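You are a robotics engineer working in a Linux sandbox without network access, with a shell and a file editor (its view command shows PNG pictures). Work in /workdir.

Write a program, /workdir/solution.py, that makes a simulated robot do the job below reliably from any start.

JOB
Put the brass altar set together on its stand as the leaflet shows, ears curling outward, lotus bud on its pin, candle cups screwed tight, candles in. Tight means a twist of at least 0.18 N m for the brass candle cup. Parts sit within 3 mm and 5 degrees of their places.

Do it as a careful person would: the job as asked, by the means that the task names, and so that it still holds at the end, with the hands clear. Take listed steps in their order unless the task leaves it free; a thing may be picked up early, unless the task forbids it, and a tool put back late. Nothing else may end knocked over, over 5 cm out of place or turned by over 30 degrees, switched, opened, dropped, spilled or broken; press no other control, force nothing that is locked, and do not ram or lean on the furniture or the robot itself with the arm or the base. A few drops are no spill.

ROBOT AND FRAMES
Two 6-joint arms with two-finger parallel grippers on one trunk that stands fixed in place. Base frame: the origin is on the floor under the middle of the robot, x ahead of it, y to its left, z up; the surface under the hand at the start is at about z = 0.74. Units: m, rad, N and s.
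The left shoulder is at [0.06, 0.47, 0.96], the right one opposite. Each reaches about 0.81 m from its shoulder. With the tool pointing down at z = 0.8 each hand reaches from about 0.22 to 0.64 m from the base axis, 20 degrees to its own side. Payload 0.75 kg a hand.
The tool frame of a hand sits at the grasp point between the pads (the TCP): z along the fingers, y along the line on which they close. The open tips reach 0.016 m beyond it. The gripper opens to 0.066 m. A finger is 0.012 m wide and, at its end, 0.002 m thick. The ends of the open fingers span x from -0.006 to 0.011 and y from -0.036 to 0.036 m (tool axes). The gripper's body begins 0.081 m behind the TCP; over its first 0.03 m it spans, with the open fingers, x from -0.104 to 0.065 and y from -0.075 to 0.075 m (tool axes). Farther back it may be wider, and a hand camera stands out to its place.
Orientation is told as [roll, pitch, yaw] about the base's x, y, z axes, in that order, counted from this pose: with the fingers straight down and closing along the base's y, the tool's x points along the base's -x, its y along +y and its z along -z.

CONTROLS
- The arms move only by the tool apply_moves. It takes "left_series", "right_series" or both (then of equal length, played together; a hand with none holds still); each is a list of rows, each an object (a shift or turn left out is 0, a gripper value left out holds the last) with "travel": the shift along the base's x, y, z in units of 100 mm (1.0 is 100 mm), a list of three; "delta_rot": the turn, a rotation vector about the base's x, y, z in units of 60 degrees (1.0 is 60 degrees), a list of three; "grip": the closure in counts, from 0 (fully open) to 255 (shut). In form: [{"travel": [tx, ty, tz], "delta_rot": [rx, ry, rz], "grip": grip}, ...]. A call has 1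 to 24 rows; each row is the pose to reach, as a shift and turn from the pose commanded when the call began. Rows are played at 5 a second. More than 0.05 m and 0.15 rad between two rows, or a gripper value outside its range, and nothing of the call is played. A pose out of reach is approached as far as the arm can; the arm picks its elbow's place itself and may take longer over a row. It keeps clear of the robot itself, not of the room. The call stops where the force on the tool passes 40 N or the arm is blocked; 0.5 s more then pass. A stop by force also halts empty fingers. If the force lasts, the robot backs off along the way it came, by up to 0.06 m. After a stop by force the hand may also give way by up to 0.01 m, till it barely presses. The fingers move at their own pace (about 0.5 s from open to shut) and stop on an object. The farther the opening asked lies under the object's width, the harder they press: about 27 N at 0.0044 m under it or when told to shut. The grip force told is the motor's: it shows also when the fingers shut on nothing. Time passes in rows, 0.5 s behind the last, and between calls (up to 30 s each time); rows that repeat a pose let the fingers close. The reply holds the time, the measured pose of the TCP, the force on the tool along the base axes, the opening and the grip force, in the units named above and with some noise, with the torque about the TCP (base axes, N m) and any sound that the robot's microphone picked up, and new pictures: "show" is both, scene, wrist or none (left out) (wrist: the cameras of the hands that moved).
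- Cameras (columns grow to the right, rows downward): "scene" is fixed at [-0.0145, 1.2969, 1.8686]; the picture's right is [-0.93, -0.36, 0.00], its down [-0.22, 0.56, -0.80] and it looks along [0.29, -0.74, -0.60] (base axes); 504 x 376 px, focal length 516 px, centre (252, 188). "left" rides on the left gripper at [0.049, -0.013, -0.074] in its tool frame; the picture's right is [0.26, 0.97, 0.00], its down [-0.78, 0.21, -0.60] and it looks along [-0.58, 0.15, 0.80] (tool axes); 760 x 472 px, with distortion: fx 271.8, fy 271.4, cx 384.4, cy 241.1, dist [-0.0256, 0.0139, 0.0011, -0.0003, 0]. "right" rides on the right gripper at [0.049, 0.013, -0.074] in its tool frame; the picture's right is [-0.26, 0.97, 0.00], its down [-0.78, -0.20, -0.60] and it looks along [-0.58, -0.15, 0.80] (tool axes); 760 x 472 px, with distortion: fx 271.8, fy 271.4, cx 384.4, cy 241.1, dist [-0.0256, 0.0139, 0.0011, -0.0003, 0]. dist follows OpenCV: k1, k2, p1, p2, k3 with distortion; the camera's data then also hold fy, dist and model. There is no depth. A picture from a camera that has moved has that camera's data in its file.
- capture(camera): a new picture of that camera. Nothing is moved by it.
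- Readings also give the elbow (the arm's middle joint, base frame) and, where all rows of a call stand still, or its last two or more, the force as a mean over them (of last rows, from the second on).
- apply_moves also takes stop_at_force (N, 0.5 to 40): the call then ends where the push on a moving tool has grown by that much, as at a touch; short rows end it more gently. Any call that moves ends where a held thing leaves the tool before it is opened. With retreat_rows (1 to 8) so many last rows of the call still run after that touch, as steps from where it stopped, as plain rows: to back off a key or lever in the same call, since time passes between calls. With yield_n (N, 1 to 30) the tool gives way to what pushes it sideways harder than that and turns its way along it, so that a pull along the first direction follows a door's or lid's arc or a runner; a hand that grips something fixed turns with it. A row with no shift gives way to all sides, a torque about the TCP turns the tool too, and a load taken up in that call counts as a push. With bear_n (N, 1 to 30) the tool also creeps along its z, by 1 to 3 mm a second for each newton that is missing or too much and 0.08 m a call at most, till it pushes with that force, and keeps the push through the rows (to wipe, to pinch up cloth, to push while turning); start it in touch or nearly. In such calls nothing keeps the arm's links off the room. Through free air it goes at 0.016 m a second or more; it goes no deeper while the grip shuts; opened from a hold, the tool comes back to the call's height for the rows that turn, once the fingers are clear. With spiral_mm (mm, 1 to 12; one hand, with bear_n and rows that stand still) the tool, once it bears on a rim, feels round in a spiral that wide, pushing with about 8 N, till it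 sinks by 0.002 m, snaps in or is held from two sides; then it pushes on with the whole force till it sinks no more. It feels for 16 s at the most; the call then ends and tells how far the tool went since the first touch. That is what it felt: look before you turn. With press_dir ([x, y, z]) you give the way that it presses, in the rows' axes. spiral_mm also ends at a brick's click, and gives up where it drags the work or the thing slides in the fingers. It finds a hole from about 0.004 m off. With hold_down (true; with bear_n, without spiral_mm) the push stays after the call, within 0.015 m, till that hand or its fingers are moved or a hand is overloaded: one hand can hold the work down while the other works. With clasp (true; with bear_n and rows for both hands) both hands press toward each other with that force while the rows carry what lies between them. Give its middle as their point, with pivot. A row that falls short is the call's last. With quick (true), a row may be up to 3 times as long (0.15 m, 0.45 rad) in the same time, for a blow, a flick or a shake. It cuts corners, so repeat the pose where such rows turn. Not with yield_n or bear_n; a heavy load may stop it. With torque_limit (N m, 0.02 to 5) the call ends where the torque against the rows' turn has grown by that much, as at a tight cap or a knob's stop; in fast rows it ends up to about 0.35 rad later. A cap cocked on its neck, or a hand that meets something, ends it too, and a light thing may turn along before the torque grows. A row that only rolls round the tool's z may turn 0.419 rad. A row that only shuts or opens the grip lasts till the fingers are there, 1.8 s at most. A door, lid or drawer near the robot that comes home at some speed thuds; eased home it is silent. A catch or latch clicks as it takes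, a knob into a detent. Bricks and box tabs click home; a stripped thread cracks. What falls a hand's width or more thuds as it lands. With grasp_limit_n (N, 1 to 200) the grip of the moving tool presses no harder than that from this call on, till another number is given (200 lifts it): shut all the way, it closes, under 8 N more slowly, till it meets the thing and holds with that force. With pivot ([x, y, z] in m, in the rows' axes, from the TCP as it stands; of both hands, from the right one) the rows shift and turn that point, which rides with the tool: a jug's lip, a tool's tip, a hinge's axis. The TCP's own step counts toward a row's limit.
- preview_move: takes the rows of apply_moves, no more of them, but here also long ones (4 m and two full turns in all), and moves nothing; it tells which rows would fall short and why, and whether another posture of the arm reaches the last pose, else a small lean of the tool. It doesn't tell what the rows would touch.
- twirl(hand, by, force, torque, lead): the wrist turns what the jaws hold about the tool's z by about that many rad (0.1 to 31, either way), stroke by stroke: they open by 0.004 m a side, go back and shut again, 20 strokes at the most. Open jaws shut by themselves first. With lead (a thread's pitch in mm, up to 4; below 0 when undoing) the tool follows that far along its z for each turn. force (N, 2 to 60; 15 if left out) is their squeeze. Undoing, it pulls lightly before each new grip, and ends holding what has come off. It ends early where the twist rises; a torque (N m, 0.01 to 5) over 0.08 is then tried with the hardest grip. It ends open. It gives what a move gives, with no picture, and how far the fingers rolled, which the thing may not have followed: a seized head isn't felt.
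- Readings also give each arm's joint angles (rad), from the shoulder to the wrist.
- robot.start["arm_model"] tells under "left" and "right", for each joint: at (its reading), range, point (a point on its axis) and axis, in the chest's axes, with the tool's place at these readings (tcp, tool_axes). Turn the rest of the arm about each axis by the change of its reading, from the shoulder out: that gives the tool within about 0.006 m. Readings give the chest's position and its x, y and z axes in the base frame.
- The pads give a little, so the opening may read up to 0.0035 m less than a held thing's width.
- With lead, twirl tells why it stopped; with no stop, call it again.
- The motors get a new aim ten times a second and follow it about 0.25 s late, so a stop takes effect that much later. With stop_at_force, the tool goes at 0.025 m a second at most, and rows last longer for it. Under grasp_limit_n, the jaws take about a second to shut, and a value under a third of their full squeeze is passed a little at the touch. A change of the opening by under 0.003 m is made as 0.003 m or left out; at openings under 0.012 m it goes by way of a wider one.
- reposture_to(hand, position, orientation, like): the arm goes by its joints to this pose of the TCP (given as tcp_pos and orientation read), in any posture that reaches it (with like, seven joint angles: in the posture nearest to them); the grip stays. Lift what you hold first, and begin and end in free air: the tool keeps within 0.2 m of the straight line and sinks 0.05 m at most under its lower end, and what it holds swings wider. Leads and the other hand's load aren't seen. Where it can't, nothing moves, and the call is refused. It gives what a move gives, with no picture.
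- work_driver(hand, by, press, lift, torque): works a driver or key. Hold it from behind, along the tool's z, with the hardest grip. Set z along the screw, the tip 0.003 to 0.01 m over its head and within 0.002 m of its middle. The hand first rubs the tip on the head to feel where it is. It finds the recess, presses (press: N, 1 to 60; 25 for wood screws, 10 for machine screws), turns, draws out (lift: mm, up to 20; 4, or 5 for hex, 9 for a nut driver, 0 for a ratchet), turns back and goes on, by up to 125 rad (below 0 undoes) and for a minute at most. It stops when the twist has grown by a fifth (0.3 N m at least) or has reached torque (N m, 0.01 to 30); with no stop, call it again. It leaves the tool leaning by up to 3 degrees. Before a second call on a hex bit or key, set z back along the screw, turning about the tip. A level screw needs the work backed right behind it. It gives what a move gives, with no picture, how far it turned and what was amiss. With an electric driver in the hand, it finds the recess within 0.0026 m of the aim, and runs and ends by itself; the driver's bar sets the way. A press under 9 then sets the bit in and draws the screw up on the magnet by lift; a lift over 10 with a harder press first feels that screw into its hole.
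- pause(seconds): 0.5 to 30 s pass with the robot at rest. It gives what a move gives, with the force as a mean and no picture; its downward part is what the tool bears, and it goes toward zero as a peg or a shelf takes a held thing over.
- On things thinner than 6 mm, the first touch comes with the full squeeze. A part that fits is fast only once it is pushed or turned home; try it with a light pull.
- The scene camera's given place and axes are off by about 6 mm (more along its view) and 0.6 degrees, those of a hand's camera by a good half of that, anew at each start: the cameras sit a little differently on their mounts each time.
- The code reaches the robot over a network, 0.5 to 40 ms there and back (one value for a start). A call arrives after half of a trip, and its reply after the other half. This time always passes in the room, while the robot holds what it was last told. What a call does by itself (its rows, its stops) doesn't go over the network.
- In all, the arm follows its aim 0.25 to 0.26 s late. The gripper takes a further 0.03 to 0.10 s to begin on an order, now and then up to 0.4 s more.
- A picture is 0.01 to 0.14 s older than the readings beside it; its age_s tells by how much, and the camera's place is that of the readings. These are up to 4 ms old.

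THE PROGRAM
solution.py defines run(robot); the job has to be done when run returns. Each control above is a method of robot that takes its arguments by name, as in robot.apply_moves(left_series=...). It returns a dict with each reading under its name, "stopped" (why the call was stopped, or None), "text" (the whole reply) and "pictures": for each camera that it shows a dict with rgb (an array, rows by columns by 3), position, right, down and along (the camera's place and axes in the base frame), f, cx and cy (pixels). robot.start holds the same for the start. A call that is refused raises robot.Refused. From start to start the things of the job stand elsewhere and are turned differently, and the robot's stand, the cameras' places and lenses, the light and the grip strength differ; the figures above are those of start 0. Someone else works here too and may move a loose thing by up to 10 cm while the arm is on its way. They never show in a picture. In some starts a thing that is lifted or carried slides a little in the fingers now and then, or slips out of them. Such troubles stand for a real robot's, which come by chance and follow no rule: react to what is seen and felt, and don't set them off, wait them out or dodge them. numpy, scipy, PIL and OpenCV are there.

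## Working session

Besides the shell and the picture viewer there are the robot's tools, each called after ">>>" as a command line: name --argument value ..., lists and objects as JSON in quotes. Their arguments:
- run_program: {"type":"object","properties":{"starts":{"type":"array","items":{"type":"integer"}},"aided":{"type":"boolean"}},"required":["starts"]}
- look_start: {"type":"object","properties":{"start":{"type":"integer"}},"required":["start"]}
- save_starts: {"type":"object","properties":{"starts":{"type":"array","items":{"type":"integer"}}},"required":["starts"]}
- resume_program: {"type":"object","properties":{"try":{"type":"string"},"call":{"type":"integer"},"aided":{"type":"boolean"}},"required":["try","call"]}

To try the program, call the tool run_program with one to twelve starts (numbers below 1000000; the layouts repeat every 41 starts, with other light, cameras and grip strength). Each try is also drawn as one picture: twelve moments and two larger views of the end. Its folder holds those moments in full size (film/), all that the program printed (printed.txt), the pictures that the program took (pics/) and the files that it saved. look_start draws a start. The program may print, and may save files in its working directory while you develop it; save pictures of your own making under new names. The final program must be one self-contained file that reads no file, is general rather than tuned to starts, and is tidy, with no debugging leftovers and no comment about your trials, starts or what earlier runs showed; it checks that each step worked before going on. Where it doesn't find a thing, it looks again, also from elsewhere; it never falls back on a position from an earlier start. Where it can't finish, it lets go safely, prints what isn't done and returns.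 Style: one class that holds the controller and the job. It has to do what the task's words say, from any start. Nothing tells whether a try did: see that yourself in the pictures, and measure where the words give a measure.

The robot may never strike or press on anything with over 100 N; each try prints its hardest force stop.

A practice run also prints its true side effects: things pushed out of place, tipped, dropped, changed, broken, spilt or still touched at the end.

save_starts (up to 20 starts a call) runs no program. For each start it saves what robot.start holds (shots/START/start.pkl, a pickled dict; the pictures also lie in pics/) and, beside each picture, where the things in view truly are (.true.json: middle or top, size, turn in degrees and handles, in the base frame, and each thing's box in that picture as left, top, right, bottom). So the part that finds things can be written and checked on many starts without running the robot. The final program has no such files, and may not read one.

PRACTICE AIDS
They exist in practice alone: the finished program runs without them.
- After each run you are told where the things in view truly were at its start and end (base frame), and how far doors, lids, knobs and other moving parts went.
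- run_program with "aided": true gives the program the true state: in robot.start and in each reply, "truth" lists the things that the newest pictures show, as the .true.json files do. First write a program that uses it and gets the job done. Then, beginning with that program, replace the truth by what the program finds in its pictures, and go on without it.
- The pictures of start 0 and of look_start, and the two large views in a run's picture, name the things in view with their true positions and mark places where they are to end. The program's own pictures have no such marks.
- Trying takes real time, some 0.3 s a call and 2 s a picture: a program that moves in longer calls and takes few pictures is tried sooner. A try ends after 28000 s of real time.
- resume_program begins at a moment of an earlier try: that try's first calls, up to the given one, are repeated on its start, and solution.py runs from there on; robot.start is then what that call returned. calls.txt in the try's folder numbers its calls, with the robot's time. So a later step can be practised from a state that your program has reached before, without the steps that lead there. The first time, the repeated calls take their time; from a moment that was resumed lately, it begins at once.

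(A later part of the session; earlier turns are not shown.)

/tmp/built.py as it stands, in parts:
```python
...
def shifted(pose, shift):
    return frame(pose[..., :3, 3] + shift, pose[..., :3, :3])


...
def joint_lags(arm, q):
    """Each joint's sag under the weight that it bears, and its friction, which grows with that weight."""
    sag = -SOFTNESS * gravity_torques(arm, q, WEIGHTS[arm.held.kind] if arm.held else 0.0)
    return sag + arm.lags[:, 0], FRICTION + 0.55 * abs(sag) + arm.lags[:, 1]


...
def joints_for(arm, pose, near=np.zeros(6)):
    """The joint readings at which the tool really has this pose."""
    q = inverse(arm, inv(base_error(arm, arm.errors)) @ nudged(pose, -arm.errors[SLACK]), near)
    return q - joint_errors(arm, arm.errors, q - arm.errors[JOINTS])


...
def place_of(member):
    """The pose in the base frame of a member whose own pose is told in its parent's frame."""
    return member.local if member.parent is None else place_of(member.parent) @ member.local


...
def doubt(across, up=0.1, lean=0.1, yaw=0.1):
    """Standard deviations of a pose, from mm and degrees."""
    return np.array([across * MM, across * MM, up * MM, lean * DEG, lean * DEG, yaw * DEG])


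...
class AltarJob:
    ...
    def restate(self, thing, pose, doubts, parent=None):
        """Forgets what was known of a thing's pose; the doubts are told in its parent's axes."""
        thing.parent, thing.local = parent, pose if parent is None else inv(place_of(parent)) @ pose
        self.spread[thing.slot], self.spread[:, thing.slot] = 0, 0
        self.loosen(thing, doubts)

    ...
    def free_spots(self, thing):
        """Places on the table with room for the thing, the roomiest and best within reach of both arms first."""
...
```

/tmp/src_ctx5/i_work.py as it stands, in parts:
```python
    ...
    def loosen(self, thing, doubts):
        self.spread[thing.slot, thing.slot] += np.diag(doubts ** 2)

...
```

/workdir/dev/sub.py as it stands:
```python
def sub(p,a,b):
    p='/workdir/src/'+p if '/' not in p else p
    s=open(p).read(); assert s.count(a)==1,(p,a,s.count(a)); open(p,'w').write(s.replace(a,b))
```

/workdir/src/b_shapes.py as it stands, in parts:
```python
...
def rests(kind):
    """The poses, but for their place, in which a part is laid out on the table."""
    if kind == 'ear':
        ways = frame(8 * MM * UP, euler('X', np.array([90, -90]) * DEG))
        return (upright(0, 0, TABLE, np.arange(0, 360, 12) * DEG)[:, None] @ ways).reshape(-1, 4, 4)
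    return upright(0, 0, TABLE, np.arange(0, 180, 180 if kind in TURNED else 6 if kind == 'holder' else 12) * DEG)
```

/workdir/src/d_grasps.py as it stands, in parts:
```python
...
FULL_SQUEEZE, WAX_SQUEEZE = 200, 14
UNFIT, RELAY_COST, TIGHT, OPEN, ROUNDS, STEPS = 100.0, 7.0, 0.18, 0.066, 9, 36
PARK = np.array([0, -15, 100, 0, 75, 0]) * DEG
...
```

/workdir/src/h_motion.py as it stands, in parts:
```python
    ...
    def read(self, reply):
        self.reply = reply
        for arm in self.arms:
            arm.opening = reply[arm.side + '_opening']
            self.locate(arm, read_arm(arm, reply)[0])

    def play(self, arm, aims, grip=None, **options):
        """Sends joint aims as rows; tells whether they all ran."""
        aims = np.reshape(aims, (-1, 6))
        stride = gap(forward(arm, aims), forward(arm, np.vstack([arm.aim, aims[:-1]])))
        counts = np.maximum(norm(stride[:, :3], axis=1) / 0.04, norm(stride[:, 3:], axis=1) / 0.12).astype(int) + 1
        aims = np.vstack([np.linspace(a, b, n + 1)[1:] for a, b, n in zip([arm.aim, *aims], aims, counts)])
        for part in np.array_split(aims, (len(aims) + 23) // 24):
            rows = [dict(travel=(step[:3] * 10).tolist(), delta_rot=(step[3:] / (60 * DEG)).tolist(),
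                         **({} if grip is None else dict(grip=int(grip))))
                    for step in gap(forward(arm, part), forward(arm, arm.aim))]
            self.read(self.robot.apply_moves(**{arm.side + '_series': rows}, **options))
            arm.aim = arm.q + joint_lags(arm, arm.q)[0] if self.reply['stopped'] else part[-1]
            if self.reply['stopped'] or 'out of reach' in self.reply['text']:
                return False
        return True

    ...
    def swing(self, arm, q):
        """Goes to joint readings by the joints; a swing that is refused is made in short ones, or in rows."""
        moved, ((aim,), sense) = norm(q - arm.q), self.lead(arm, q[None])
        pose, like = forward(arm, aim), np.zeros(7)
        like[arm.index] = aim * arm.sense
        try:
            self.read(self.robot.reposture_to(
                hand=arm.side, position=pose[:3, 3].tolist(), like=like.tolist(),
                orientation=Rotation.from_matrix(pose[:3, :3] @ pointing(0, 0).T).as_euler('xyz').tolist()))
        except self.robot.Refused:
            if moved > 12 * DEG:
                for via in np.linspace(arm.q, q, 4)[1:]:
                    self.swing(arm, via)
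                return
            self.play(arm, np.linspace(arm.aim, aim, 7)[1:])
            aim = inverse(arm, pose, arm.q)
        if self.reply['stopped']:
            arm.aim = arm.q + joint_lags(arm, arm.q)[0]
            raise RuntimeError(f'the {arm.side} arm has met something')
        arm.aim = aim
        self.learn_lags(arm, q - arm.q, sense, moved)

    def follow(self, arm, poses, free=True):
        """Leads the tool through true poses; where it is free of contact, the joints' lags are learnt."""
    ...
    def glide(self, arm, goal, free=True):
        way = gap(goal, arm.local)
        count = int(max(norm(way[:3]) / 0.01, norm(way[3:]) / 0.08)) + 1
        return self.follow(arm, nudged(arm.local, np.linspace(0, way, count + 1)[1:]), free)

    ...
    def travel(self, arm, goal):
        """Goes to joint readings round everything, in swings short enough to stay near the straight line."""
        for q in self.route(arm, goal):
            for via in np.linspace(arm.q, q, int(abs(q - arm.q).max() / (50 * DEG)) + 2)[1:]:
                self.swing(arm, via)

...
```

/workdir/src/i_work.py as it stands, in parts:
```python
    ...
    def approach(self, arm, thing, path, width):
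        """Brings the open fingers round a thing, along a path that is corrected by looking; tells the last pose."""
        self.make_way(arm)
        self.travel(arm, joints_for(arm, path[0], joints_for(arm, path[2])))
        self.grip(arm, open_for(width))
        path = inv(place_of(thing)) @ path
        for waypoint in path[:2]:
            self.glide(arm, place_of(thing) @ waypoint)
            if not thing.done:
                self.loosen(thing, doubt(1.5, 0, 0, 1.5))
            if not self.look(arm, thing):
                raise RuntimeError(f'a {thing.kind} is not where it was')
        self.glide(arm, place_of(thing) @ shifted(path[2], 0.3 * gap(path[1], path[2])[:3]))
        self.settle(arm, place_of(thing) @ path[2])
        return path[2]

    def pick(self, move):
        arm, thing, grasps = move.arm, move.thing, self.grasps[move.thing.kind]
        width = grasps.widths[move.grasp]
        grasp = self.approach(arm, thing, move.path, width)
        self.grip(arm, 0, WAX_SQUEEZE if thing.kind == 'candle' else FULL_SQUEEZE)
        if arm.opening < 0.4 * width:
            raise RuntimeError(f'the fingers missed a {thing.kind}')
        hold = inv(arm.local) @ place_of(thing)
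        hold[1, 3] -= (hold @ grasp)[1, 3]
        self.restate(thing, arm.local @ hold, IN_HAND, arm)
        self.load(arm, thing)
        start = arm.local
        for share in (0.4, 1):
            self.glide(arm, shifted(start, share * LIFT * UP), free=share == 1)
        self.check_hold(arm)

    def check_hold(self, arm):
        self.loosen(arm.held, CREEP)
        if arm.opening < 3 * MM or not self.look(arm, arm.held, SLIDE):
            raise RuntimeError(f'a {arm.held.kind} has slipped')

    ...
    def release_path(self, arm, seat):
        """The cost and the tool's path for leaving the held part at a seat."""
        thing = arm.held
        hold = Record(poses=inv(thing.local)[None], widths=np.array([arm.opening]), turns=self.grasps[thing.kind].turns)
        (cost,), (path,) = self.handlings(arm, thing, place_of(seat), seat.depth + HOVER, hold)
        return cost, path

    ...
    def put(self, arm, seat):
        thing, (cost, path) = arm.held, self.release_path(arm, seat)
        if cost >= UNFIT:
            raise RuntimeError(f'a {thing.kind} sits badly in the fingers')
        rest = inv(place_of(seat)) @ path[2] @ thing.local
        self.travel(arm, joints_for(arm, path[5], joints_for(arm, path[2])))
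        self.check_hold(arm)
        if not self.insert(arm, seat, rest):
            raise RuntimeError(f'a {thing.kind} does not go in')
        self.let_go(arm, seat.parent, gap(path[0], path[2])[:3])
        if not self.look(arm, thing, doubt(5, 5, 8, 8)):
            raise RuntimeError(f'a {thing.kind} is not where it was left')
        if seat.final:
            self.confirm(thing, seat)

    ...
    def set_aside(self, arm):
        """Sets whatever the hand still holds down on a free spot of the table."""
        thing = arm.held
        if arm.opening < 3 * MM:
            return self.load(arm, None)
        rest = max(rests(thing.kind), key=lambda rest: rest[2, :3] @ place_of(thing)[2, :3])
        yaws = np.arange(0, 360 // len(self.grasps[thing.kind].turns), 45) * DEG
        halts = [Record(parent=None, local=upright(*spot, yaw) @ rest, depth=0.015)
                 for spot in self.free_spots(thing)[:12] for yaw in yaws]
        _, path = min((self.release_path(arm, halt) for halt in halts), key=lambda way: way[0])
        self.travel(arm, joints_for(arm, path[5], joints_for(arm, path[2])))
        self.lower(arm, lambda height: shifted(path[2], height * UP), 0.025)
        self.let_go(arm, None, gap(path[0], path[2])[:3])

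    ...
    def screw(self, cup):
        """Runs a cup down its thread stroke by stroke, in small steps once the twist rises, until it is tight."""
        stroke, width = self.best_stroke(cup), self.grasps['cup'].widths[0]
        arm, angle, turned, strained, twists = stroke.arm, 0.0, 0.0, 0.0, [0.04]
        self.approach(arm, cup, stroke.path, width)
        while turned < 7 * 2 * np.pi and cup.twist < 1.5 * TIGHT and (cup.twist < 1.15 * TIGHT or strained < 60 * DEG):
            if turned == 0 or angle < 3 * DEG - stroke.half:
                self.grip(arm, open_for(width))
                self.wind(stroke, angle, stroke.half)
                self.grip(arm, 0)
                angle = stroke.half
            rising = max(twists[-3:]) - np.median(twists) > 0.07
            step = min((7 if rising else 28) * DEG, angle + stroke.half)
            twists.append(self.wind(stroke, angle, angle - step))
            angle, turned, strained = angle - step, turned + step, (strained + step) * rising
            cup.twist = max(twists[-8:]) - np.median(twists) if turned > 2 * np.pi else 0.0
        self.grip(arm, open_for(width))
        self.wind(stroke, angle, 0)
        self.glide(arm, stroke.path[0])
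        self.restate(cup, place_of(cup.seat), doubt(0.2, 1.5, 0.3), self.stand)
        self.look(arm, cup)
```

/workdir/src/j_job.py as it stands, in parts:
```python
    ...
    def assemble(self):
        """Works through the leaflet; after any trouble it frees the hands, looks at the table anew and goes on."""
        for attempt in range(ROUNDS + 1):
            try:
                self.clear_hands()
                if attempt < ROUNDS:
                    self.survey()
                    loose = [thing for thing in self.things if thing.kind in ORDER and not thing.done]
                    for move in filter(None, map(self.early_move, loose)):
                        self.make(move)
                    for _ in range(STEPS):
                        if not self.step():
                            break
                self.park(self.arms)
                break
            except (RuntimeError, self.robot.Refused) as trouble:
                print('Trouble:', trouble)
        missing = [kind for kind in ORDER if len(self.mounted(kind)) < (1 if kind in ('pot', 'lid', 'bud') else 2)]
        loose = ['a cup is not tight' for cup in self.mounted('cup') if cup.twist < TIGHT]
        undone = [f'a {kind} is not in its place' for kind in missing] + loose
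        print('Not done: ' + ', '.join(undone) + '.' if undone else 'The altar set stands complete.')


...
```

```bash
cd /workdir/dev; python3 - <<'E'
from sub import sub
sub('h_motion.py','''    def play(self, arm, aims''','''    def halted(self, arm):
        """Tells whether the last call was stopped, and takes the aim back if so."""
        if self.reply['stopped']:
            arm.aim = arm.q + joint_lags(arm, arm.q)[0]
            if arm.held and 'left the tool' in self.reply['stopped']:
                raise RuntimeError(f'the {arm.held.kind} has slipped')
        return bool(self.reply['stopped'])

    def play(self, arm, aims''')
sub('h_motion.py','''            arm.aim = arm.q + joint_lags(arm, arm.q)[0] if self.reply['stopped'] else part[-1]
            if self.reply['stopped'] or 'out''','''            arm.aim = part[-1]
            if self.halted(arm) or 'out''')
sub('h_motion.py','''        if self.reply['stopped']:
            arm.aim = arm.q + joint_lags(arm, arm.q)[0]
            raise RuntimeError(f'the {arm.side} arm has met something')
        arm.aim = aim
''','''        arm.aim = aim
        if self.halted(arm):
            raise RuntimeError(f'the {arm.side} arm has met something')
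''')
s=open('/workdir/src/i_work.py').read()
s=s.replace("f'a {thing.kind}","f'the {thing.kind}").replace("f'a {arm.held.kind}","f'the {arm.held.kind}").replace("missed a {","missed the {")
i=s.index("        rest = max(rests(thing.kind)"); j=s.index("        self.travel(arm, joints_for(arm, path[5], joints_for(arm, path[2])))\n        self.lower")
s=s[:i]+'''        ways = rests(thing.kind)[::3]
        level = ways[:, 2, :3] @ place_of(thing)[2, :3]
        halts = [Record(parent=None, local=shifted(rest, spot), depth=0.015)
                 for spot in self.free_spots(thing)[:24] for rest in ways[level > level.max() - 0.5]]
        _, path = min((self.release_path(arm, halt) for halt in halts),
                      key=lambda way: way[0] + abs(joints_for(arm, way[1][2], arm.q) - arm.q).max())
'''+s[j:]
open('/workdir/src/i_work.py','w').write(s)
sub('i_work.py',"        self.restate(cup, place_of(cup.seat), doubt(0.2, 1.5, 0.3), self.stand)\n","        self.restate(cup, place_of(cup.seat), doubt(0.2, 1.5, 0.3), self.stand)\n")
sub('i_work.py',"        self.glide(arm, stroke.path[0])\n","        self.glide(arm, stroke.path[0])\n        self.loosen(self.stand, doubt(3, 0, 0, 1.2))\n")
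sub('j_job.py',"f'a {kind} is not in its place'","f'{kind} not in its place'")
sub('j_job.py',"'a cup is not tight'","'cup not tight'")
sub('d_grasps.py',"0.066, 9, 36","0.066, 6, 36")
E
cd ..; ./build.sh e13
```

```text
1668 solution.py
```

>>> run_program --starts '[2,3,8,10,12,13,15,22]' --aided true

```text
start 2: the program ran to its end; ended at 1784 s after 1624 calls; force stops 0; side effects: none; picture: runs/033_start2/film.png
truly, at the start (base frame, m): brass bell piece middle [0.235, 0.299, 0.755], turned 42.0 degrees; brass vase piece middle [0.544, -0.308, 0.763], turned 171.0 degrees; brass drip pan middle [0.546, 0.276, 0.747], turned -118.0 degrees; brass neck piece middle [0.361, 0.344, 0.752], turned -56.0 degrees; red altar candle middle [0.251, -0.248, 0.775], turned -95.0 degrees; brass censer ear middle [0.478, -0.248, 0.748], turned 104.0 degrees; brass bell piece middle [0.62, -0.383, 0.755], turned -94.0 degrees; brass vase piece middle [0.447, 0.368, 0.763], turned -84.0 degrees; brass drip pan middle [0.386, -0.435, 0.747], turned 130.0 degrees; brass neck piece middle [0.526, -0.188, 0.752], turned -178.0 degrees; red altar candle middle [0.247, -0.292, 0.775], turned -95.0 degrees; brass censer ear middle [0.236, -0.411, 0.774], turned -95.0 degrees; brass censer pot middle [0.274, 0.175, 0.777], turned 135.0 degrees; brass censer lid middle [0.311, 0.021, 0.765], turned 103.0 degrees; brass lotus bud middle [0.324, -0.175, 0.758], turned -79.0 degrees; brass candle cup middle [0.316, 0.414, 0.757], turned 41.0 degrees
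truly, at the end (base frame, m): brass bell piece middle [0.431, 0.145, 0.791], turned 100.0 degrees; brass vase piece middle [0.431, -0.125, 0.828], turned -167.0 degrees; brass drip pan middle [0.431, 0.145, 0.858], turned -128.0 degrees; brass neck piece middle [0.431, 0.145, 0.878], turned -75.0 degrees; brass censer ear middle [0.431, 0.072, 0.846], turned 89.0 degrees; brass bell piece middle [0.43, -0.125, 0.791], turned -39.0 degrees; brass vase piece middle [0.431, 0.145, 0.828], turned -98.0 degrees; brass drip pan middle [0.43, -0.125, 0.858], turned 165.0 degrees; brass neck piece middle [0.43, -0.125, 0.878], turned -143.0 degrees; brass censer ear middle [0.566, -0.09, 0.748], turned -34.0 degrees; brass censer pot middle [0.43, 0.01, 0.807], turned 89.0 degrees; brass censer lid middle [0.311, 0.021, 0.765], turned 103.0 degrees; brass lotus bud middle [0.324, -0.175, 0.758], turned -79.0 degrees; brass candle cup middle [0.43, 0.145, 0.907], turned 0.0 degrees; brass candle cup middle [0.43, -0.125, 0.907], turned 83.0 degrees; pine holder middle [0.242, -0.322, 0.75], turned -95.0 degrees
z 60.0 err [ 1.   0.7 -0.3  0.   0.   0.2] F [ 5.5  2.6 -3.4] lags -0.03/0.01 0.10/0.02
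    swing #1620 right q [ 12  16  90  29  57 -49] miss [-0.   0.   0.1  0.2 -0.  -0.4]
    swing #1621 right q [  0 -15 100   0  75   0] miss [ 0.1 -0.  -0.1 -0.3  0.2  0.2]
Not done: ear not in its place, lid not in its place, bud not in its place, candle not in its place.








































































































































































































































































































































































































































































































































































































































































































































































































































































































































































































































































































































































































































































































































































































































































































































































































































































































































































































































































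#816 the ear does not go in; #1039 the ear does not go in; #1177 the ear does not go in; #1333 the ear does not go in; #1468 the ear does not go in; #1600 the ear does not go in
VERDICT 17 seen, worst 1.0 mm 3 deg, twists ['0.31', '0.30'] BAD(5) candle off 268.8 tilt 0 yaw 0; candle off 293.0 tilt 0 yaw 0; ear off 171.8 tilt 90 yaw 56

start 3: the program ran to its end; ended at 524 s after 474 calls; force stops 3, the hardest at 59 N; side effects: altar pan1 on the floor; picture: runs/033_start3/film.png
truly, at the start (base frame, m): brass bell piece middle [0.458, 0.347, 0.755], turned -43.0 degrees; brass vase piece middle [0.365, -0.086, 0.763], turned -30.0 degrees; brass drip pan middle [0.568, 0.311, 0.747], turned -21.0 degrees; brass neck piece middle [0.593, 0.071, 0.752], turned -128.0 degrees; red altar candle middle [0.315, -0.168, 0.775], turned -90.0 degrees; brass censer ear middle [0.499, -0.287, 0.748], turned -138.0 degrees; brass vase piece middle [0.6, 0.138, 0.763], turned -102.0 degrees; brass drip pan middle [0.682, -0.311, 0.747], turned -165.0 degrees; brass neck piece middle [0.247, -0.111, 0.752], turned 49.0 degrees; red altar candle middle [0.315, -0.212, 0.775], turned -90.0 degrees; brass censer ear middle [0.315, -0.331, 0.774], turned -90.0 degrees; brass censer pot middle [0.314, 0.189, 0.777], turned 4.0 degrees; brass censer lid middle [0.511, -0.198, 0.765], turned -168.0 degrees; brass lotus bud middle [0.375, 0.117, 0.758], turned -121.0 degrees; brass candle cup middle [0.344, 0.366, 0.757], turned -56.0 degrees; brass candle cup middle [0.25, 0.288, 0.757], turned -153.0 degrees
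truly, at the end (base frame, m): brass bell piece middle [0.481, 0.193, 0.791], turned -45.0 degrees; brass vase piece middle [0.475, -0.078, 0.828], turned -74.0 degrees; brass drip pan middle [0.48, 0.193, 0.858], turned -30.0 degrees; brass neck piece middle [0.593, 0.071, 0.752], turned -128.0 degrees; brass censer ear middle [0.499, -0.287, 0.748], turned -138.0 degrees; brass bell piece middle [0.476, -0.077, 0.791], turned 18.0 degrees; brass vase piece middle [0.48, 0.193, 0.828], turned -109.0 degrees; brass neck piece middle [0.247, -0.111, 0.752], turned 49.0 degrees; brass censer pot middle [0.32, 0.192, 0.777], turned 5.0 degrees; brass censer lid middle [0.511, -0.198, 0.765], turned -168.0 degrees; brass lotus bud middle [0.375, 0.117, 0.758], turned -121.0 degrees; brass candle cup middle [0.344, 0.366, 0.757], turned -56.0 degrees; brass candle cup middle [0.25, 0.288, 0.757], turned -153.0 degrees; pine holder middle [0.315, -0.25, 0.75], turned -90.0 degrees
0 t=507 
Trouble: the next pan does not show
    swing #471 right q [  0 -15 100   0  75   0] miss [-0.1 -0.2  0.2 -0.2 -0.4  0.4]
Not done: pan not in its place, neck not in its place, cup not in its place, pot not in its place, ear not in its place, lid not in its place, bud not in its place, candle not in its place.





























































































































































































































































































































































































































































































































































































































































































































































































































































































































































































































































































































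










































































































































































































































































































































































































































































































































































































































































































































#321 row 1 steps farther than a row can; nothing moved; #324 the right arm has met something; #327 the right arm has met something; #330 the right arm has met something; #431 the next pan does not show; #470 the next pan does not show
VERDICT 16 seen, worst 1.4 mm 0 deg, twists [] BAD(11) neck off 208.1 tilt 0 yaw 0; candle off 246.2 tilt 0 yaw 0; ear off 300.7 tilt 90 yaw 47

start 8: the program ran to its end; ended at 590 s after 490 calls; force stops 0; side effects: none; picture: runs/033_start8/film.png
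truly, at the start (base frame, m): brass bell piece middle [0.692, 0.314, 0.755], turned 93.0 degrees; brass vase piece middle [0.695, -0.089, 0.763], turned -61.0 degrees; brass drip pan middle [0.511, 0.397, 0.747], turned 90.0 degrees; brass neck piece middle [0.597, 0.31, 0.752], turned -87.0 degrees; red altar candle middle [0.415, -0.168, 0.775], turned -90.0 degrees; brass censer ear middle [0.359, -0.103, 0.748], turned 46.0 degrees; brass bell piece middle [0.347, -0.343, 0.755], turned 29.0 degrees; brass vase piece middle [0.479, 0.327, 0.763], turned 23.0 degrees; brass drip pan middle [0.494, -0.352, 0.747], turned -24.0 degrees; brass neck piece middle [0.47, -0.154, 0.752], turned 17.0 degrees; red altar candle middle [0.415, -0.212, 0.775], turned -90.0 degrees; brass censer ear middle [0.415, -0.331, 0.774], turned -90.0 degrees; brass censer pot middle [0.415, 0.153, 0.777], turned 110.0 degrees; brass censer lid middle [0.448, -0.052, 0.765], turned 62.0 degrees; brass lotus bud middle [0.659, -0.206, 0.758], turned -72.0 degrees; brass candle cup middle [0.671, 0.432, 0.757], turned 164.0 degrees
truly, at the end (base frame, m): brass bell piece middle [0.581, 0.195, 0.791], turned 85.0 degrees; brass vase piece middle [0.753, -0.14, 0.757], turned -84.0 degrees; brass drip pan middle [0.511, 0.397, 0.747], turned 90.0 degrees; brass neck piece middle [0.597, 0.31, 0.752], turned -87.0 degrees; red altar candle middle [0.415, -0.168, 0.775], turned -90.0 degrees; brass censer ear middle [0.359, -0.103, 0.748], turned 46.0 degrees; brass bell piece middle [0.58, -0.075, 0.791], turned 103.0 degrees; brass vase piece middle [0.581, 0.194, 0.828], turned -28.0 degrees; brass drip pan middle [0.494, -0.352, 0.747], turned -24.0 degrees; brass neck piece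 middle [0.47, -0.154, 0.752], turned 17.0 degrees; red altar candle middle [0.415, -0.212, 0.775], turned -90.0 degrees; brass censer ear middle [0.415, -0.331, 0.774], turned -90.0 degrees; brass censer pot middle [0.415, 0.153, 0.777], turned 110.0 degrees; brass censer lid middle [0.448, -0.052, 0.765], turned 62.0 degrees; brass lotus bud middle [0.659, -0.206, 0.758], turned -72.0 degrees; brass candle cup middle [0.671, 0.432, 0.757], turned 164.0 degrees
 8 -11 114  37  28 -14] miss [ 0.3  0.1 -0.1 -0.3 -0.5  0.4]
    swing #487 left q [  0 -15 100   0  75   0] miss [ 0.2  0.1  0.1  0.1 -0.3 -0.4]
Not done: vase not in its place, pan not in its place, neck not in its place, cup not in its place, pot not in its place, ear not in its place, lid not in its place, bud not in its place, candle not in its place.






































































































































































































































































































































































































































































































































































































































































































































































































































































































































































































































































































































































































































































































































































































































































































































































































































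

































































































































































































































#56 the left arm has met something; #295 the vase has slipped; #356 the vase is not where it was; #398 the next vase does not show; #436 the next vase does not show; #483 the vase is not where it was
VERDICT 16 seen, worst 1.0 mm 0 deg, twists [] BAD(13) vase off 198.0 tilt 75 yaw 0; pan off 240.9 tilt 0 yaw 0; neck off 171.3 tilt 0 yaw 0

start 10: the program ran to its end; ended at 1229 s after 1029 calls; force stops 0; side effects: none; picture: runs/033_start10/film.png
truly, at the start (base frame, m): brass bell piece middle [0.341, 0.001, 0.755], turned 173.0 degrees; brass vase piece middle [0.556, -0.301, 0.763], turned -124.0 degrees; brass drip pan middle [0.576, 0.274, 0.747], turned -13.0 degrees; brass neck piece middle [0.574, 0.353, 0.752], turned -62.0 degrees; red altar candle middle [0.409, -0.268, 0.775], turned -90.0 degrees; brass censer ear middle [0.313, -0.269, 0.748], turned 95.0 degrees; brass bell piece middle [0.716, -0.402, 0.755], turned 63.0 degrees; brass vase piece middle [0.363, 0.214, 0.763], turned -42.0 degrees; brass drip pan middle [0.551, -0.5, 0.747], turned -177.0 degrees; brass neck piece middle [0.404, -0.111, 0.752], turned 147.0 degrees; red altar candle middle [0.409, -0.312, 0.775], turned -90.0 degrees; brass censer ear middle [0.408, -0.432, 0.774], turned -90.0 degrees; brass censer pot middle [0.464, 0.165, 0.777], turned 86.0 degrees; brass censer lid middle [0.44, -0.04, 0.765], turned 165.0 degrees; brass lotus bud middle [0.684, -0.173, 0.758], turned 76.0 degrees; brass candle cup middle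 [0.586, 0.428, 0.757], turned 66.0 degrees
truly, at the end (base frame, m): brass bell piece middle [0.581, 0.094, 0.791], turned 142.0 degrees; brass vase piece middle [0.58, -0.175, 0.828], turned -118.0 degrees; brass drip pan middle [0.581, 0.094, 0.858], turned 3.0 degrees; brass neck piece middle [0.581, 0.094, 0.878], turned -31.0 degrees; red altar candle middle [0.409, -0.268, 0.775], turned -90.0 degrees; brass censer ear middle [0.313, -0.269, 0.748], turned 95.0 degrees; brass bell piece middle [0.58, -0.175, 0.791], turned 75.0 degrees; brass vase piece middle [0.581, 0.094, 0.828], turned -49.0 degrees; brass drip pan middle [0.581, -0.175, 0.858], turned -170.0 degrees; brass neck piece middle [0.581, -0.175, 0.878], turned 67.0 degrees; red altar candle middle [0.409, -0.312, 0.775], turned -90.0 degrees; brass censer ear middle [0.408, -0.432, 0.774], turned -90.0 degrees; brass censer lid middle [0.44, -0.04, 0.765], turned 165.0 degrees; brass lotus bud middle [0.35, 0.089, 0.758], turned 129.0 degrees; brass candle cup middle [0.666, 0.237, 0.754], turned 24.0 degrees; brass candle cup middle [0.58, -0.175, 0.907], turned 104.0 degrees
 candle(413,-269) ear(412,-420) pot(468,163) lid(444,-41) bud(354,87) ear(303,-284)
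CK #1025 t=1214 
Trouble: the next cup does not show
    swing #1026 right q [  0 -15 100   0  75   0] miss [-0.4  0.2 -0.1 -0.2  0.4 -0.1]
Not done: cup not in its place, pot not in its place, ear not in its place, lid not in its place, bud not in its place, candle not in its place.








































































































































































































































































































































































































































































































































































































































































































































































































































































































































































































































































































































































































































































































































































































































































































































































































































































































































































































































































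#78 the bell is not where it was; #147 the bell has slipped; #285 the bell has slipped; #351 the fingers missed the bell; #973 the cup has slipped; #1025 the next cup does not show
VERDICT 17 seen, worst 1.1 mm 0 deg, twists ['0.28'] BAD(8) candle off 253.4 tilt 0 yaw 0; ear off 330.0 tilt 90 yaw 5; candle off 272.5 tilt 0 yaw 0

start 12: the program ran to its end; ended at 734 s after 636 calls; force stops 0; side effects: none; picture: runs/033_start12/film.png
truly, at the start (base frame, m): brass bell piece middle [0.276, 0.36, 0.755], turned 0.0 degrees; brass vase piece middle [0.487, -0.117, 0.763], turned -30.0 degrees; brass drip pan middle [0.463, 0.436, 0.747], turned 124.0 degrees; brass neck piece middle [0.524, 0.334, 0.752], turned 66.0 degrees; red altar candle middle [0.367, -0.124, 0.775], turned -108.0 degrees; brass censer ear middle [0.214, -0.135, 0.748], turned 72.0 degrees; brass bell piece middle [0.393, -0.354, 0.755], turned -51.0 degrees; brass vase piece middle [0.253, 0.469, 0.763], turned -81.0 degrees; brass drip pan middle [0.569, -0.259, 0.747], turned -162.0 degrees; brass neck piece middle [0.597, -0.093, 0.752], turned -142.0 degrees; red altar candle middle [0.353, -0.166, 0.775], turned -108.0 degrees; brass censer ear middle [0.316, -0.279, 0.774], turned -108.0 degrees; brass censer pot middle [0.326, 0.211, 0.777], turned 88.0 degrees; brass censer lid middle [0.335, 0.079, 0.765], turned 25.0 degrees; brass lotus bud middle [0.236, 0.007, 0.758], turned 79.0 degrees; brass candle cup middle [0.386, 0.354, 0.757], turned 15.0 degrees
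truly, at the end (base frame, m): brass bell piece middle [0.48, 0.244, 0.791], turned 83.0 degrees; brass vase piece middle [0.48, -0.024, 0.828], turned 21.0 degrees; brass drip pan middle [0.481, 0.245, 0.858], turned 71.0 degrees; brass neck piece middle [0.481, 0.245, 0.878], turned 51.0 degrees; red altar candle middle [0.367, -0.124, 0.775], turned -108.0 degrees; brass censer ear middle [0.214, -0.135, 0.748], turned 72.0 degrees; brass bell piece middle [0.48, -0.024, 0.791], turned -134.0 degrees; brass vase piece middle [0.481, 0.245, 0.828], turned 141.0 degrees; brass drip pan middle [0.481, -0.025, 0.858], turned -141.0 degrees; brass neck piece middle [0.61, -0.136, 0.752], turned -34.0 degrees; red altar candle middle [0.353, -0.166, 0.775], turned -108.0 degrees; brass censer ear middle [0.316, -0.279, 0.774], turned -108.0 degrees; brass censer pot middle [0.326, 0.211, 0.777], turned 88.0 degrees; brass censer lid middle [0.335, 0.079, 0.765], turned 25.0 degrees; brass lotus bud middle [0.236, 0.007, 0.758], turned 79.0 degrees; brass candle cup middle [0.386, 0.354, 0.757], turned 15.0 degrees
ck is not where it was
    swing #632 right q [15 15 87  0 54  2] miss [ 0.   0.1 -0.  -0.1  0.2  0.4]
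    swing #633 right q [  0 -15 100   0  75   0] miss [ 0.  -0.1  0.2 -0.1 -0.3  0.1]
Not done: neck not in its place, cup not in its place, pot not in its place, ear not in its place, lid not in its place, bud not in its place, candle not in its place.








































































































































































































































































































































































































































































































































































































































































































































































































































































































































































































































































































































































































































































































































































































































































































































































































































































































































































































































































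#169 the vase is not where it was; #408 the neck has slipped; #501 the next neck does not show; #547 the neck is not where it was; #587 the next neck does not show; #631 the neck is not where it was
VERDICT 16 seen, worst 1.0 mm 0 deg, twists [] BAD(9) candle off 221.3 tilt 0 yaw 0; ear off 337.7 tilt 90 yaw 18; neck off 212.4 tilt 90 yaw 0

start 13: the program ran to its end; ended at 1353 s after 1174 calls; force stops 0; side effects: none; picture: runs/033_start13/film.png
truly, at the start (base frame, m): brass bell piece middle [0.39, 0.279, 0.755], turned 32.0 degrees; brass drip pan middle [0.566, 0.315, 0.747], turned -45.0 degrees; brass neck piece middle [0.382, 0.096, 0.752], turned 102.0 degrees; red altar candle middle [0.36, -0.242, 0.775], turned -87.0 degrees; brass censer ear middle [0.54, -0.333, 0.748], turned 55.0 degrees; brass bell piece middle [0.284, -0.138, 0.755], turned 43.0 degrees; brass vase piece middle [0.324, 0.154, 0.763], turned 97.0 degrees; brass drip pan middle [0.264, -0.512, 0.747], turned -16.0 degrees; brass neck piece middle [0.303, -0.382, 0.752], turned 133.0 degrees; red altar candle middle [0.362, -0.286, 0.775], turned -87.0 degrees; brass censer ear middle [0.369, -0.405, 0.774], turned -87.0 degrees; brass censer pot middle [0.235, 0.093, 0.777], turned -121.0 degrees; brass censer lid middle [0.363, -0.054, 0.765], turned 93.0 degrees; brass lotus bud middle [0.233, -0.269, 0.758], turned 78.0 degrees; brass candle cup middle [0.548, 0.206, 0.757], turned -108.0 degrees; brass candle cup middle [0.465, 0.213, 0.757], turned -68.0 degrees
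truly, at the end (base frame, m): brass bell piece middle [0.481, 0.094, 0.791], turned 89.0 degrees; brass vase piece middle [0.481, -0.175, 0.828], turned -33.0 degrees; brass drip pan middle [0.481, 0.095, 0.858], turned -57.0 degrees; brass neck piece middle [0.481, 0.095, 0.878], turned 40.0 degrees; red altar candle middle [0.481, -0.175, 0.937], turned -120.0 degrees; brass censer ear middle [0.48, 0.021, 0.846], turned 90.0 degrees; brass bell piece middle [0.481, -0.175, 0.791], turned 56.0 degrees; brass vase piece middle [0.481, 0.094, 0.828], turned 147.0 degrees; brass drip pan middle [0.481, -0.175, 0.858], turned -90.0 degrees; brass neck piece middle [0.481, -0.175, 0.878], turned 148.0 degrees; red altar candle middle [0.48, 0.095, 0.937], turned -115.0 degrees; brass censer ear middle [0.48, -0.102, 0.846], turned -90.0 degrees; brass censer pot middle [0.48, -0.041, 0.807], turned -90.0 degrees; brass censer lid middle [0.481, -0.04, 0.862], turned 90.0 degrees; brass lotus bud middle [0.481, -0.04, 0.895], turned -30.0 degrees; brass candle cup middle [0.481, 0.095, 0.907], turned -130.0 degrees
1
    glide #1167 z 231.7 err [ 1.1  0.6 -1.1 -0.1  0.  -0.2] F [ 4.9  6.  -0.6] lags -0.14/0.07 0.27/0.14
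    glide #1168 z 251.0 err [-1.1  0.1 -0.1  0.3  0.1  0.2] F [3.9 5.4 0.5] lags -0.09/0.05 0.13/0.08
  look #1169 candle sup 0.73 n71 sur 0.4 step [ 0.  -0.4 -0.7  0.2 -0.2  0. ] | stand 0.00 0.0 | at [482.   95.3 165.8] lean 1.9 true [480.  95.] z[166. 229.] tilt 0 yaw -115.0 
CK #1169 t=1350 
    swing #1170 right q [28  9 85 -3 50  2] miss [ 0.2  0.1 -0.2  0.2 -0.  -0.2]
    swing #1171 right q [  0 -15 100   0  75   0] miss [-0.3  0.2 -0.2  0.3  0.2  0.1]
The altar set stands complete.








































































































































































































































































































































































































































































































































































































































































































































































































































































































































































































































































































































































































































































































































































































































































































































































































































































































































































































































































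#809 the ear is not where it was
VERDICT 16 seen, worst 1.2 mm 3 deg, twists ['0.28', '0.27'] OK

start 15: the program ran to its end; ended at 432 s after 319 calls; force stops 0; side effects: none; picture: runs/033_start15/film.png
truly, at the start (base frame, m): brass bell piece middle [0.593, 0.296, 0.755], turned 101.0 degrees; brass vase piece middle [0.252, -0.252, 0.763], turned 74.0 degrees; brass drip pan middle [0.429, 0.404, 0.747], turned 111.0 degrees; brass neck piece middle [0.365, 0.214, 0.752], turned 54.0 degrees; red altar candle middle [0.315, -0.168, 0.775], turned -90.0 degrees; brass censer ear middle [0.338, -0.055, 0.748], turned -33.0 degrees; brass bell piece middle [0.56, -0.312, 0.755], turned -30.0 degrees; brass vase piece middle [0.581, 0.11, 0.763], turned 177.0 degrees; brass drip pan middle [0.463, -0.373, 0.747], turned -31.0 degrees; brass neck piece middle [0.579, 0.015, 0.752], turned -10.0 degrees; red altar candle middle [0.315, -0.212, 0.775], turned -90.0 degrees; brass censer ear middle [0.315, -0.331, 0.774], turned -90.0 degrees; brass censer pot middle [0.361, 0.057, 0.777], turned -101.0 degrees; brass censer lid middle [0.243, 0.169, 0.765], turned 78.0 degrees; brass lotus bud middle [0.271, 0.064, 0.758], turned 176.0 degrees; brass candle cup middle [0.557, 0.454, 0.757], turned -19.0 degrees
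truly, at the end (base frame, m): brass bell piece middle [0.647, 0.169, 0.757], turned -38.0 degrees; brass vase piece middle [0.252, -0.252, 0.763], turned 74.0 degrees; brass drip pan middle [0.429, 0.404, 0.747], turned 111.0 degrees; red altar candle middle [0.315, -0.168, 0.775], turned -90.0 degrees; brass censer ear middle [0.338, -0.055, 0.748], turned -33.0 degrees; brass bell piece middle [0.48, -0.075, 0.791], turned -8.0 degrees; brass vase piece middle [0.581, 0.11, 0.763], turned 177.0 degrees; brass drip pan middle [0.463, -0.373, 0.747], turned -31.0 degrees; brass neck piece middle [0.579, 0.015, 0.752], turned -10.0 degrees; red altar candle middle [0.315, -0.212, 0.775], turned -90.0 degrees; brass censer ear middle [0.315, -0.331, 0.774], turned -90.0 degrees; brass censer pot middle [0.361, 0.057, 0.777], turned -101.0 degrees; brass censer lid middle [0.243, 0.169, 0.765], turned 78.0 degrees; brass lotus bud middle [0.271, 0.064, 0.758], turned 176.0 degrees; brass candle cup middle [0.557, 0.454, 0.757], turned -19.0 degrees; brass candle cup middle [0.274, 0.306, 0.757], turned 121.0 degrees
414 
Trouble: the next bell does not show
    swing #316 right q [  0 -15 100   0  75   0] miss [-0.1  0.2 -0.2 -0.4  0.2  0.5]
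Not done: bell not in its place, vase not in its place, pan not in its place, neck not in its place, cup not in its place, pot not in its place, ear not in its place, lid not in its place, bud not in its place, candle not in its place.








































































































































































































































































































































































































































































































































































































































































































































































































































































































































































































































































































































































































































































































































































































































































































































































































































































































































































































































































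#55 the bell has slipped; #156 the next bell does not show; #199 the next bell does not show; #238 the next bell does not show; #276 the next bell does not show; #315 the next bell does not show
VERDICT 17 seen, worst 0.0 mm 0 deg, twists [] BAD(17) bell off 23.1 tilt 120 yaw 0; vase off 312.3 tilt 0 yaw 0; pan off 337.7 tilt 0 yaw 0

start 22: the program ran to its end; ended at 425 s after 374 calls; force stops 2, the hardest at 45 N; side effects: none; picture: runs/033_start22/film.png
truly, at the start (base frame, m): brass bell piece middle [0.577, 0.215, 0.755], turned 90.0 degrees; brass vase piece middle [0.694, -0.085, 0.763], turned -30.0 degrees; brass drip pan middle [0.666, 0.292, 0.747], turned -38.0 degrees; brass neck piece middle [0.382, 0.261, 0.752], turned 77.0 degrees; red altar candle middle [0.4, -0.247, 0.775], turned -93.0 degrees; brass censer ear middle [0.334, -0.177, 0.748], turned 152.0 degrees; brass bell piece middle [0.7, -0.346, 0.755], turned -151.0 degrees; brass vase piece middle [0.459, 0.295, 0.763], turned 142.0 degrees; brass drip pan middle [0.478, -0.449, 0.747], turned -110.0 degrees; brass neck piece middle [0.683, -0.18, 0.752], turned -22.0 degrees; red altar candle middle [0.397, -0.291, 0.775], turned -93.0 degrees; brass censer ear middle [0.391, -0.41, 0.774], turned -93.0 degrees; brass censer pot middle [0.429, 0.099, 0.777], turned -77.0 degrees; brass censer lid middle [0.463, -0.093, 0.765], turned -93.0 degrees; brass lotus bud middle [0.347, 0.075, 0.758], turned -147.0 degrees; brass candle cup middle [0.396, 0.203, 0.757], turned -110.0 degrees
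truly, at the end (base frame, m): brass bell piece middle [0.58, 0.094, 0.791], turned 123.0 degrees; brass drip pan middle [0.666, 0.292, 0.747], turned -38.0 degrees; red altar candle middle [0.4, -0.247, 0.775], turned -93.0 degrees; brass censer ear middle [0.334, -0.177, 0.748], turned 152.0 degrees; brass bell piece middle [0.573, -0.176, 0.791], turned -132.0 degrees; brass vase piece middle [0.58, 0.094, 0.828], turned 119.0 degrees; brass drip pan middle [0.478, -0.449, 0.747], turned -110.0 degrees; brass neck piece middle [0.683, -0.18, 0.752], turned -22.0 degrees; red altar candle middle [0.397, -0.291, 0.775], turned -93.0 degrees; brass censer ear middle [0.391, -0.41, 0.774], turned -93.0 degrees; brass censer pot middle [0.324, 0.144, 0.777], turned -65.0 degrees; brass censer lid middle [0.463, -0.093, 0.765], turned -93.0 degrees; brass candle cup middle [0.397, -0.008, 0.757], turned 146.0 degrees; pine holder middle [0.395, -0.329, 0.75], turned -93.0 degrees
rouble: the vase is not where it was
    swing #371 left q [  0 -15 100   0  75   0] miss [-0.   0.   0.  -0.1 -0.   0.1]
Not done: vase not in its place, pan not in its place, neck not in its place, cup not in its place, pot not in its place, ear not in its place, lid not in its place, bud not in its place, candle not in its place.













































































































































































































































































































































































































































































































































































































































































































































































































































































































































































































































































































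


























































































































































































































































































































































































































































































































































































































































































































































#109 the right arm has met something; #311 the right arm has met something; #312 the right arm has met something; #313 the right arm has met something; #314 the right arm has met something; #370 the vase is not where it was
VERDICT 17 seen, worst 0.0 mm 0 deg, twists [] BAD(14) vase off 286.5 tilt 90 yaw 0; pan off 242.8 tilt 0 yaw 0; neck off 288.1 tilt 0 yaw 0
```

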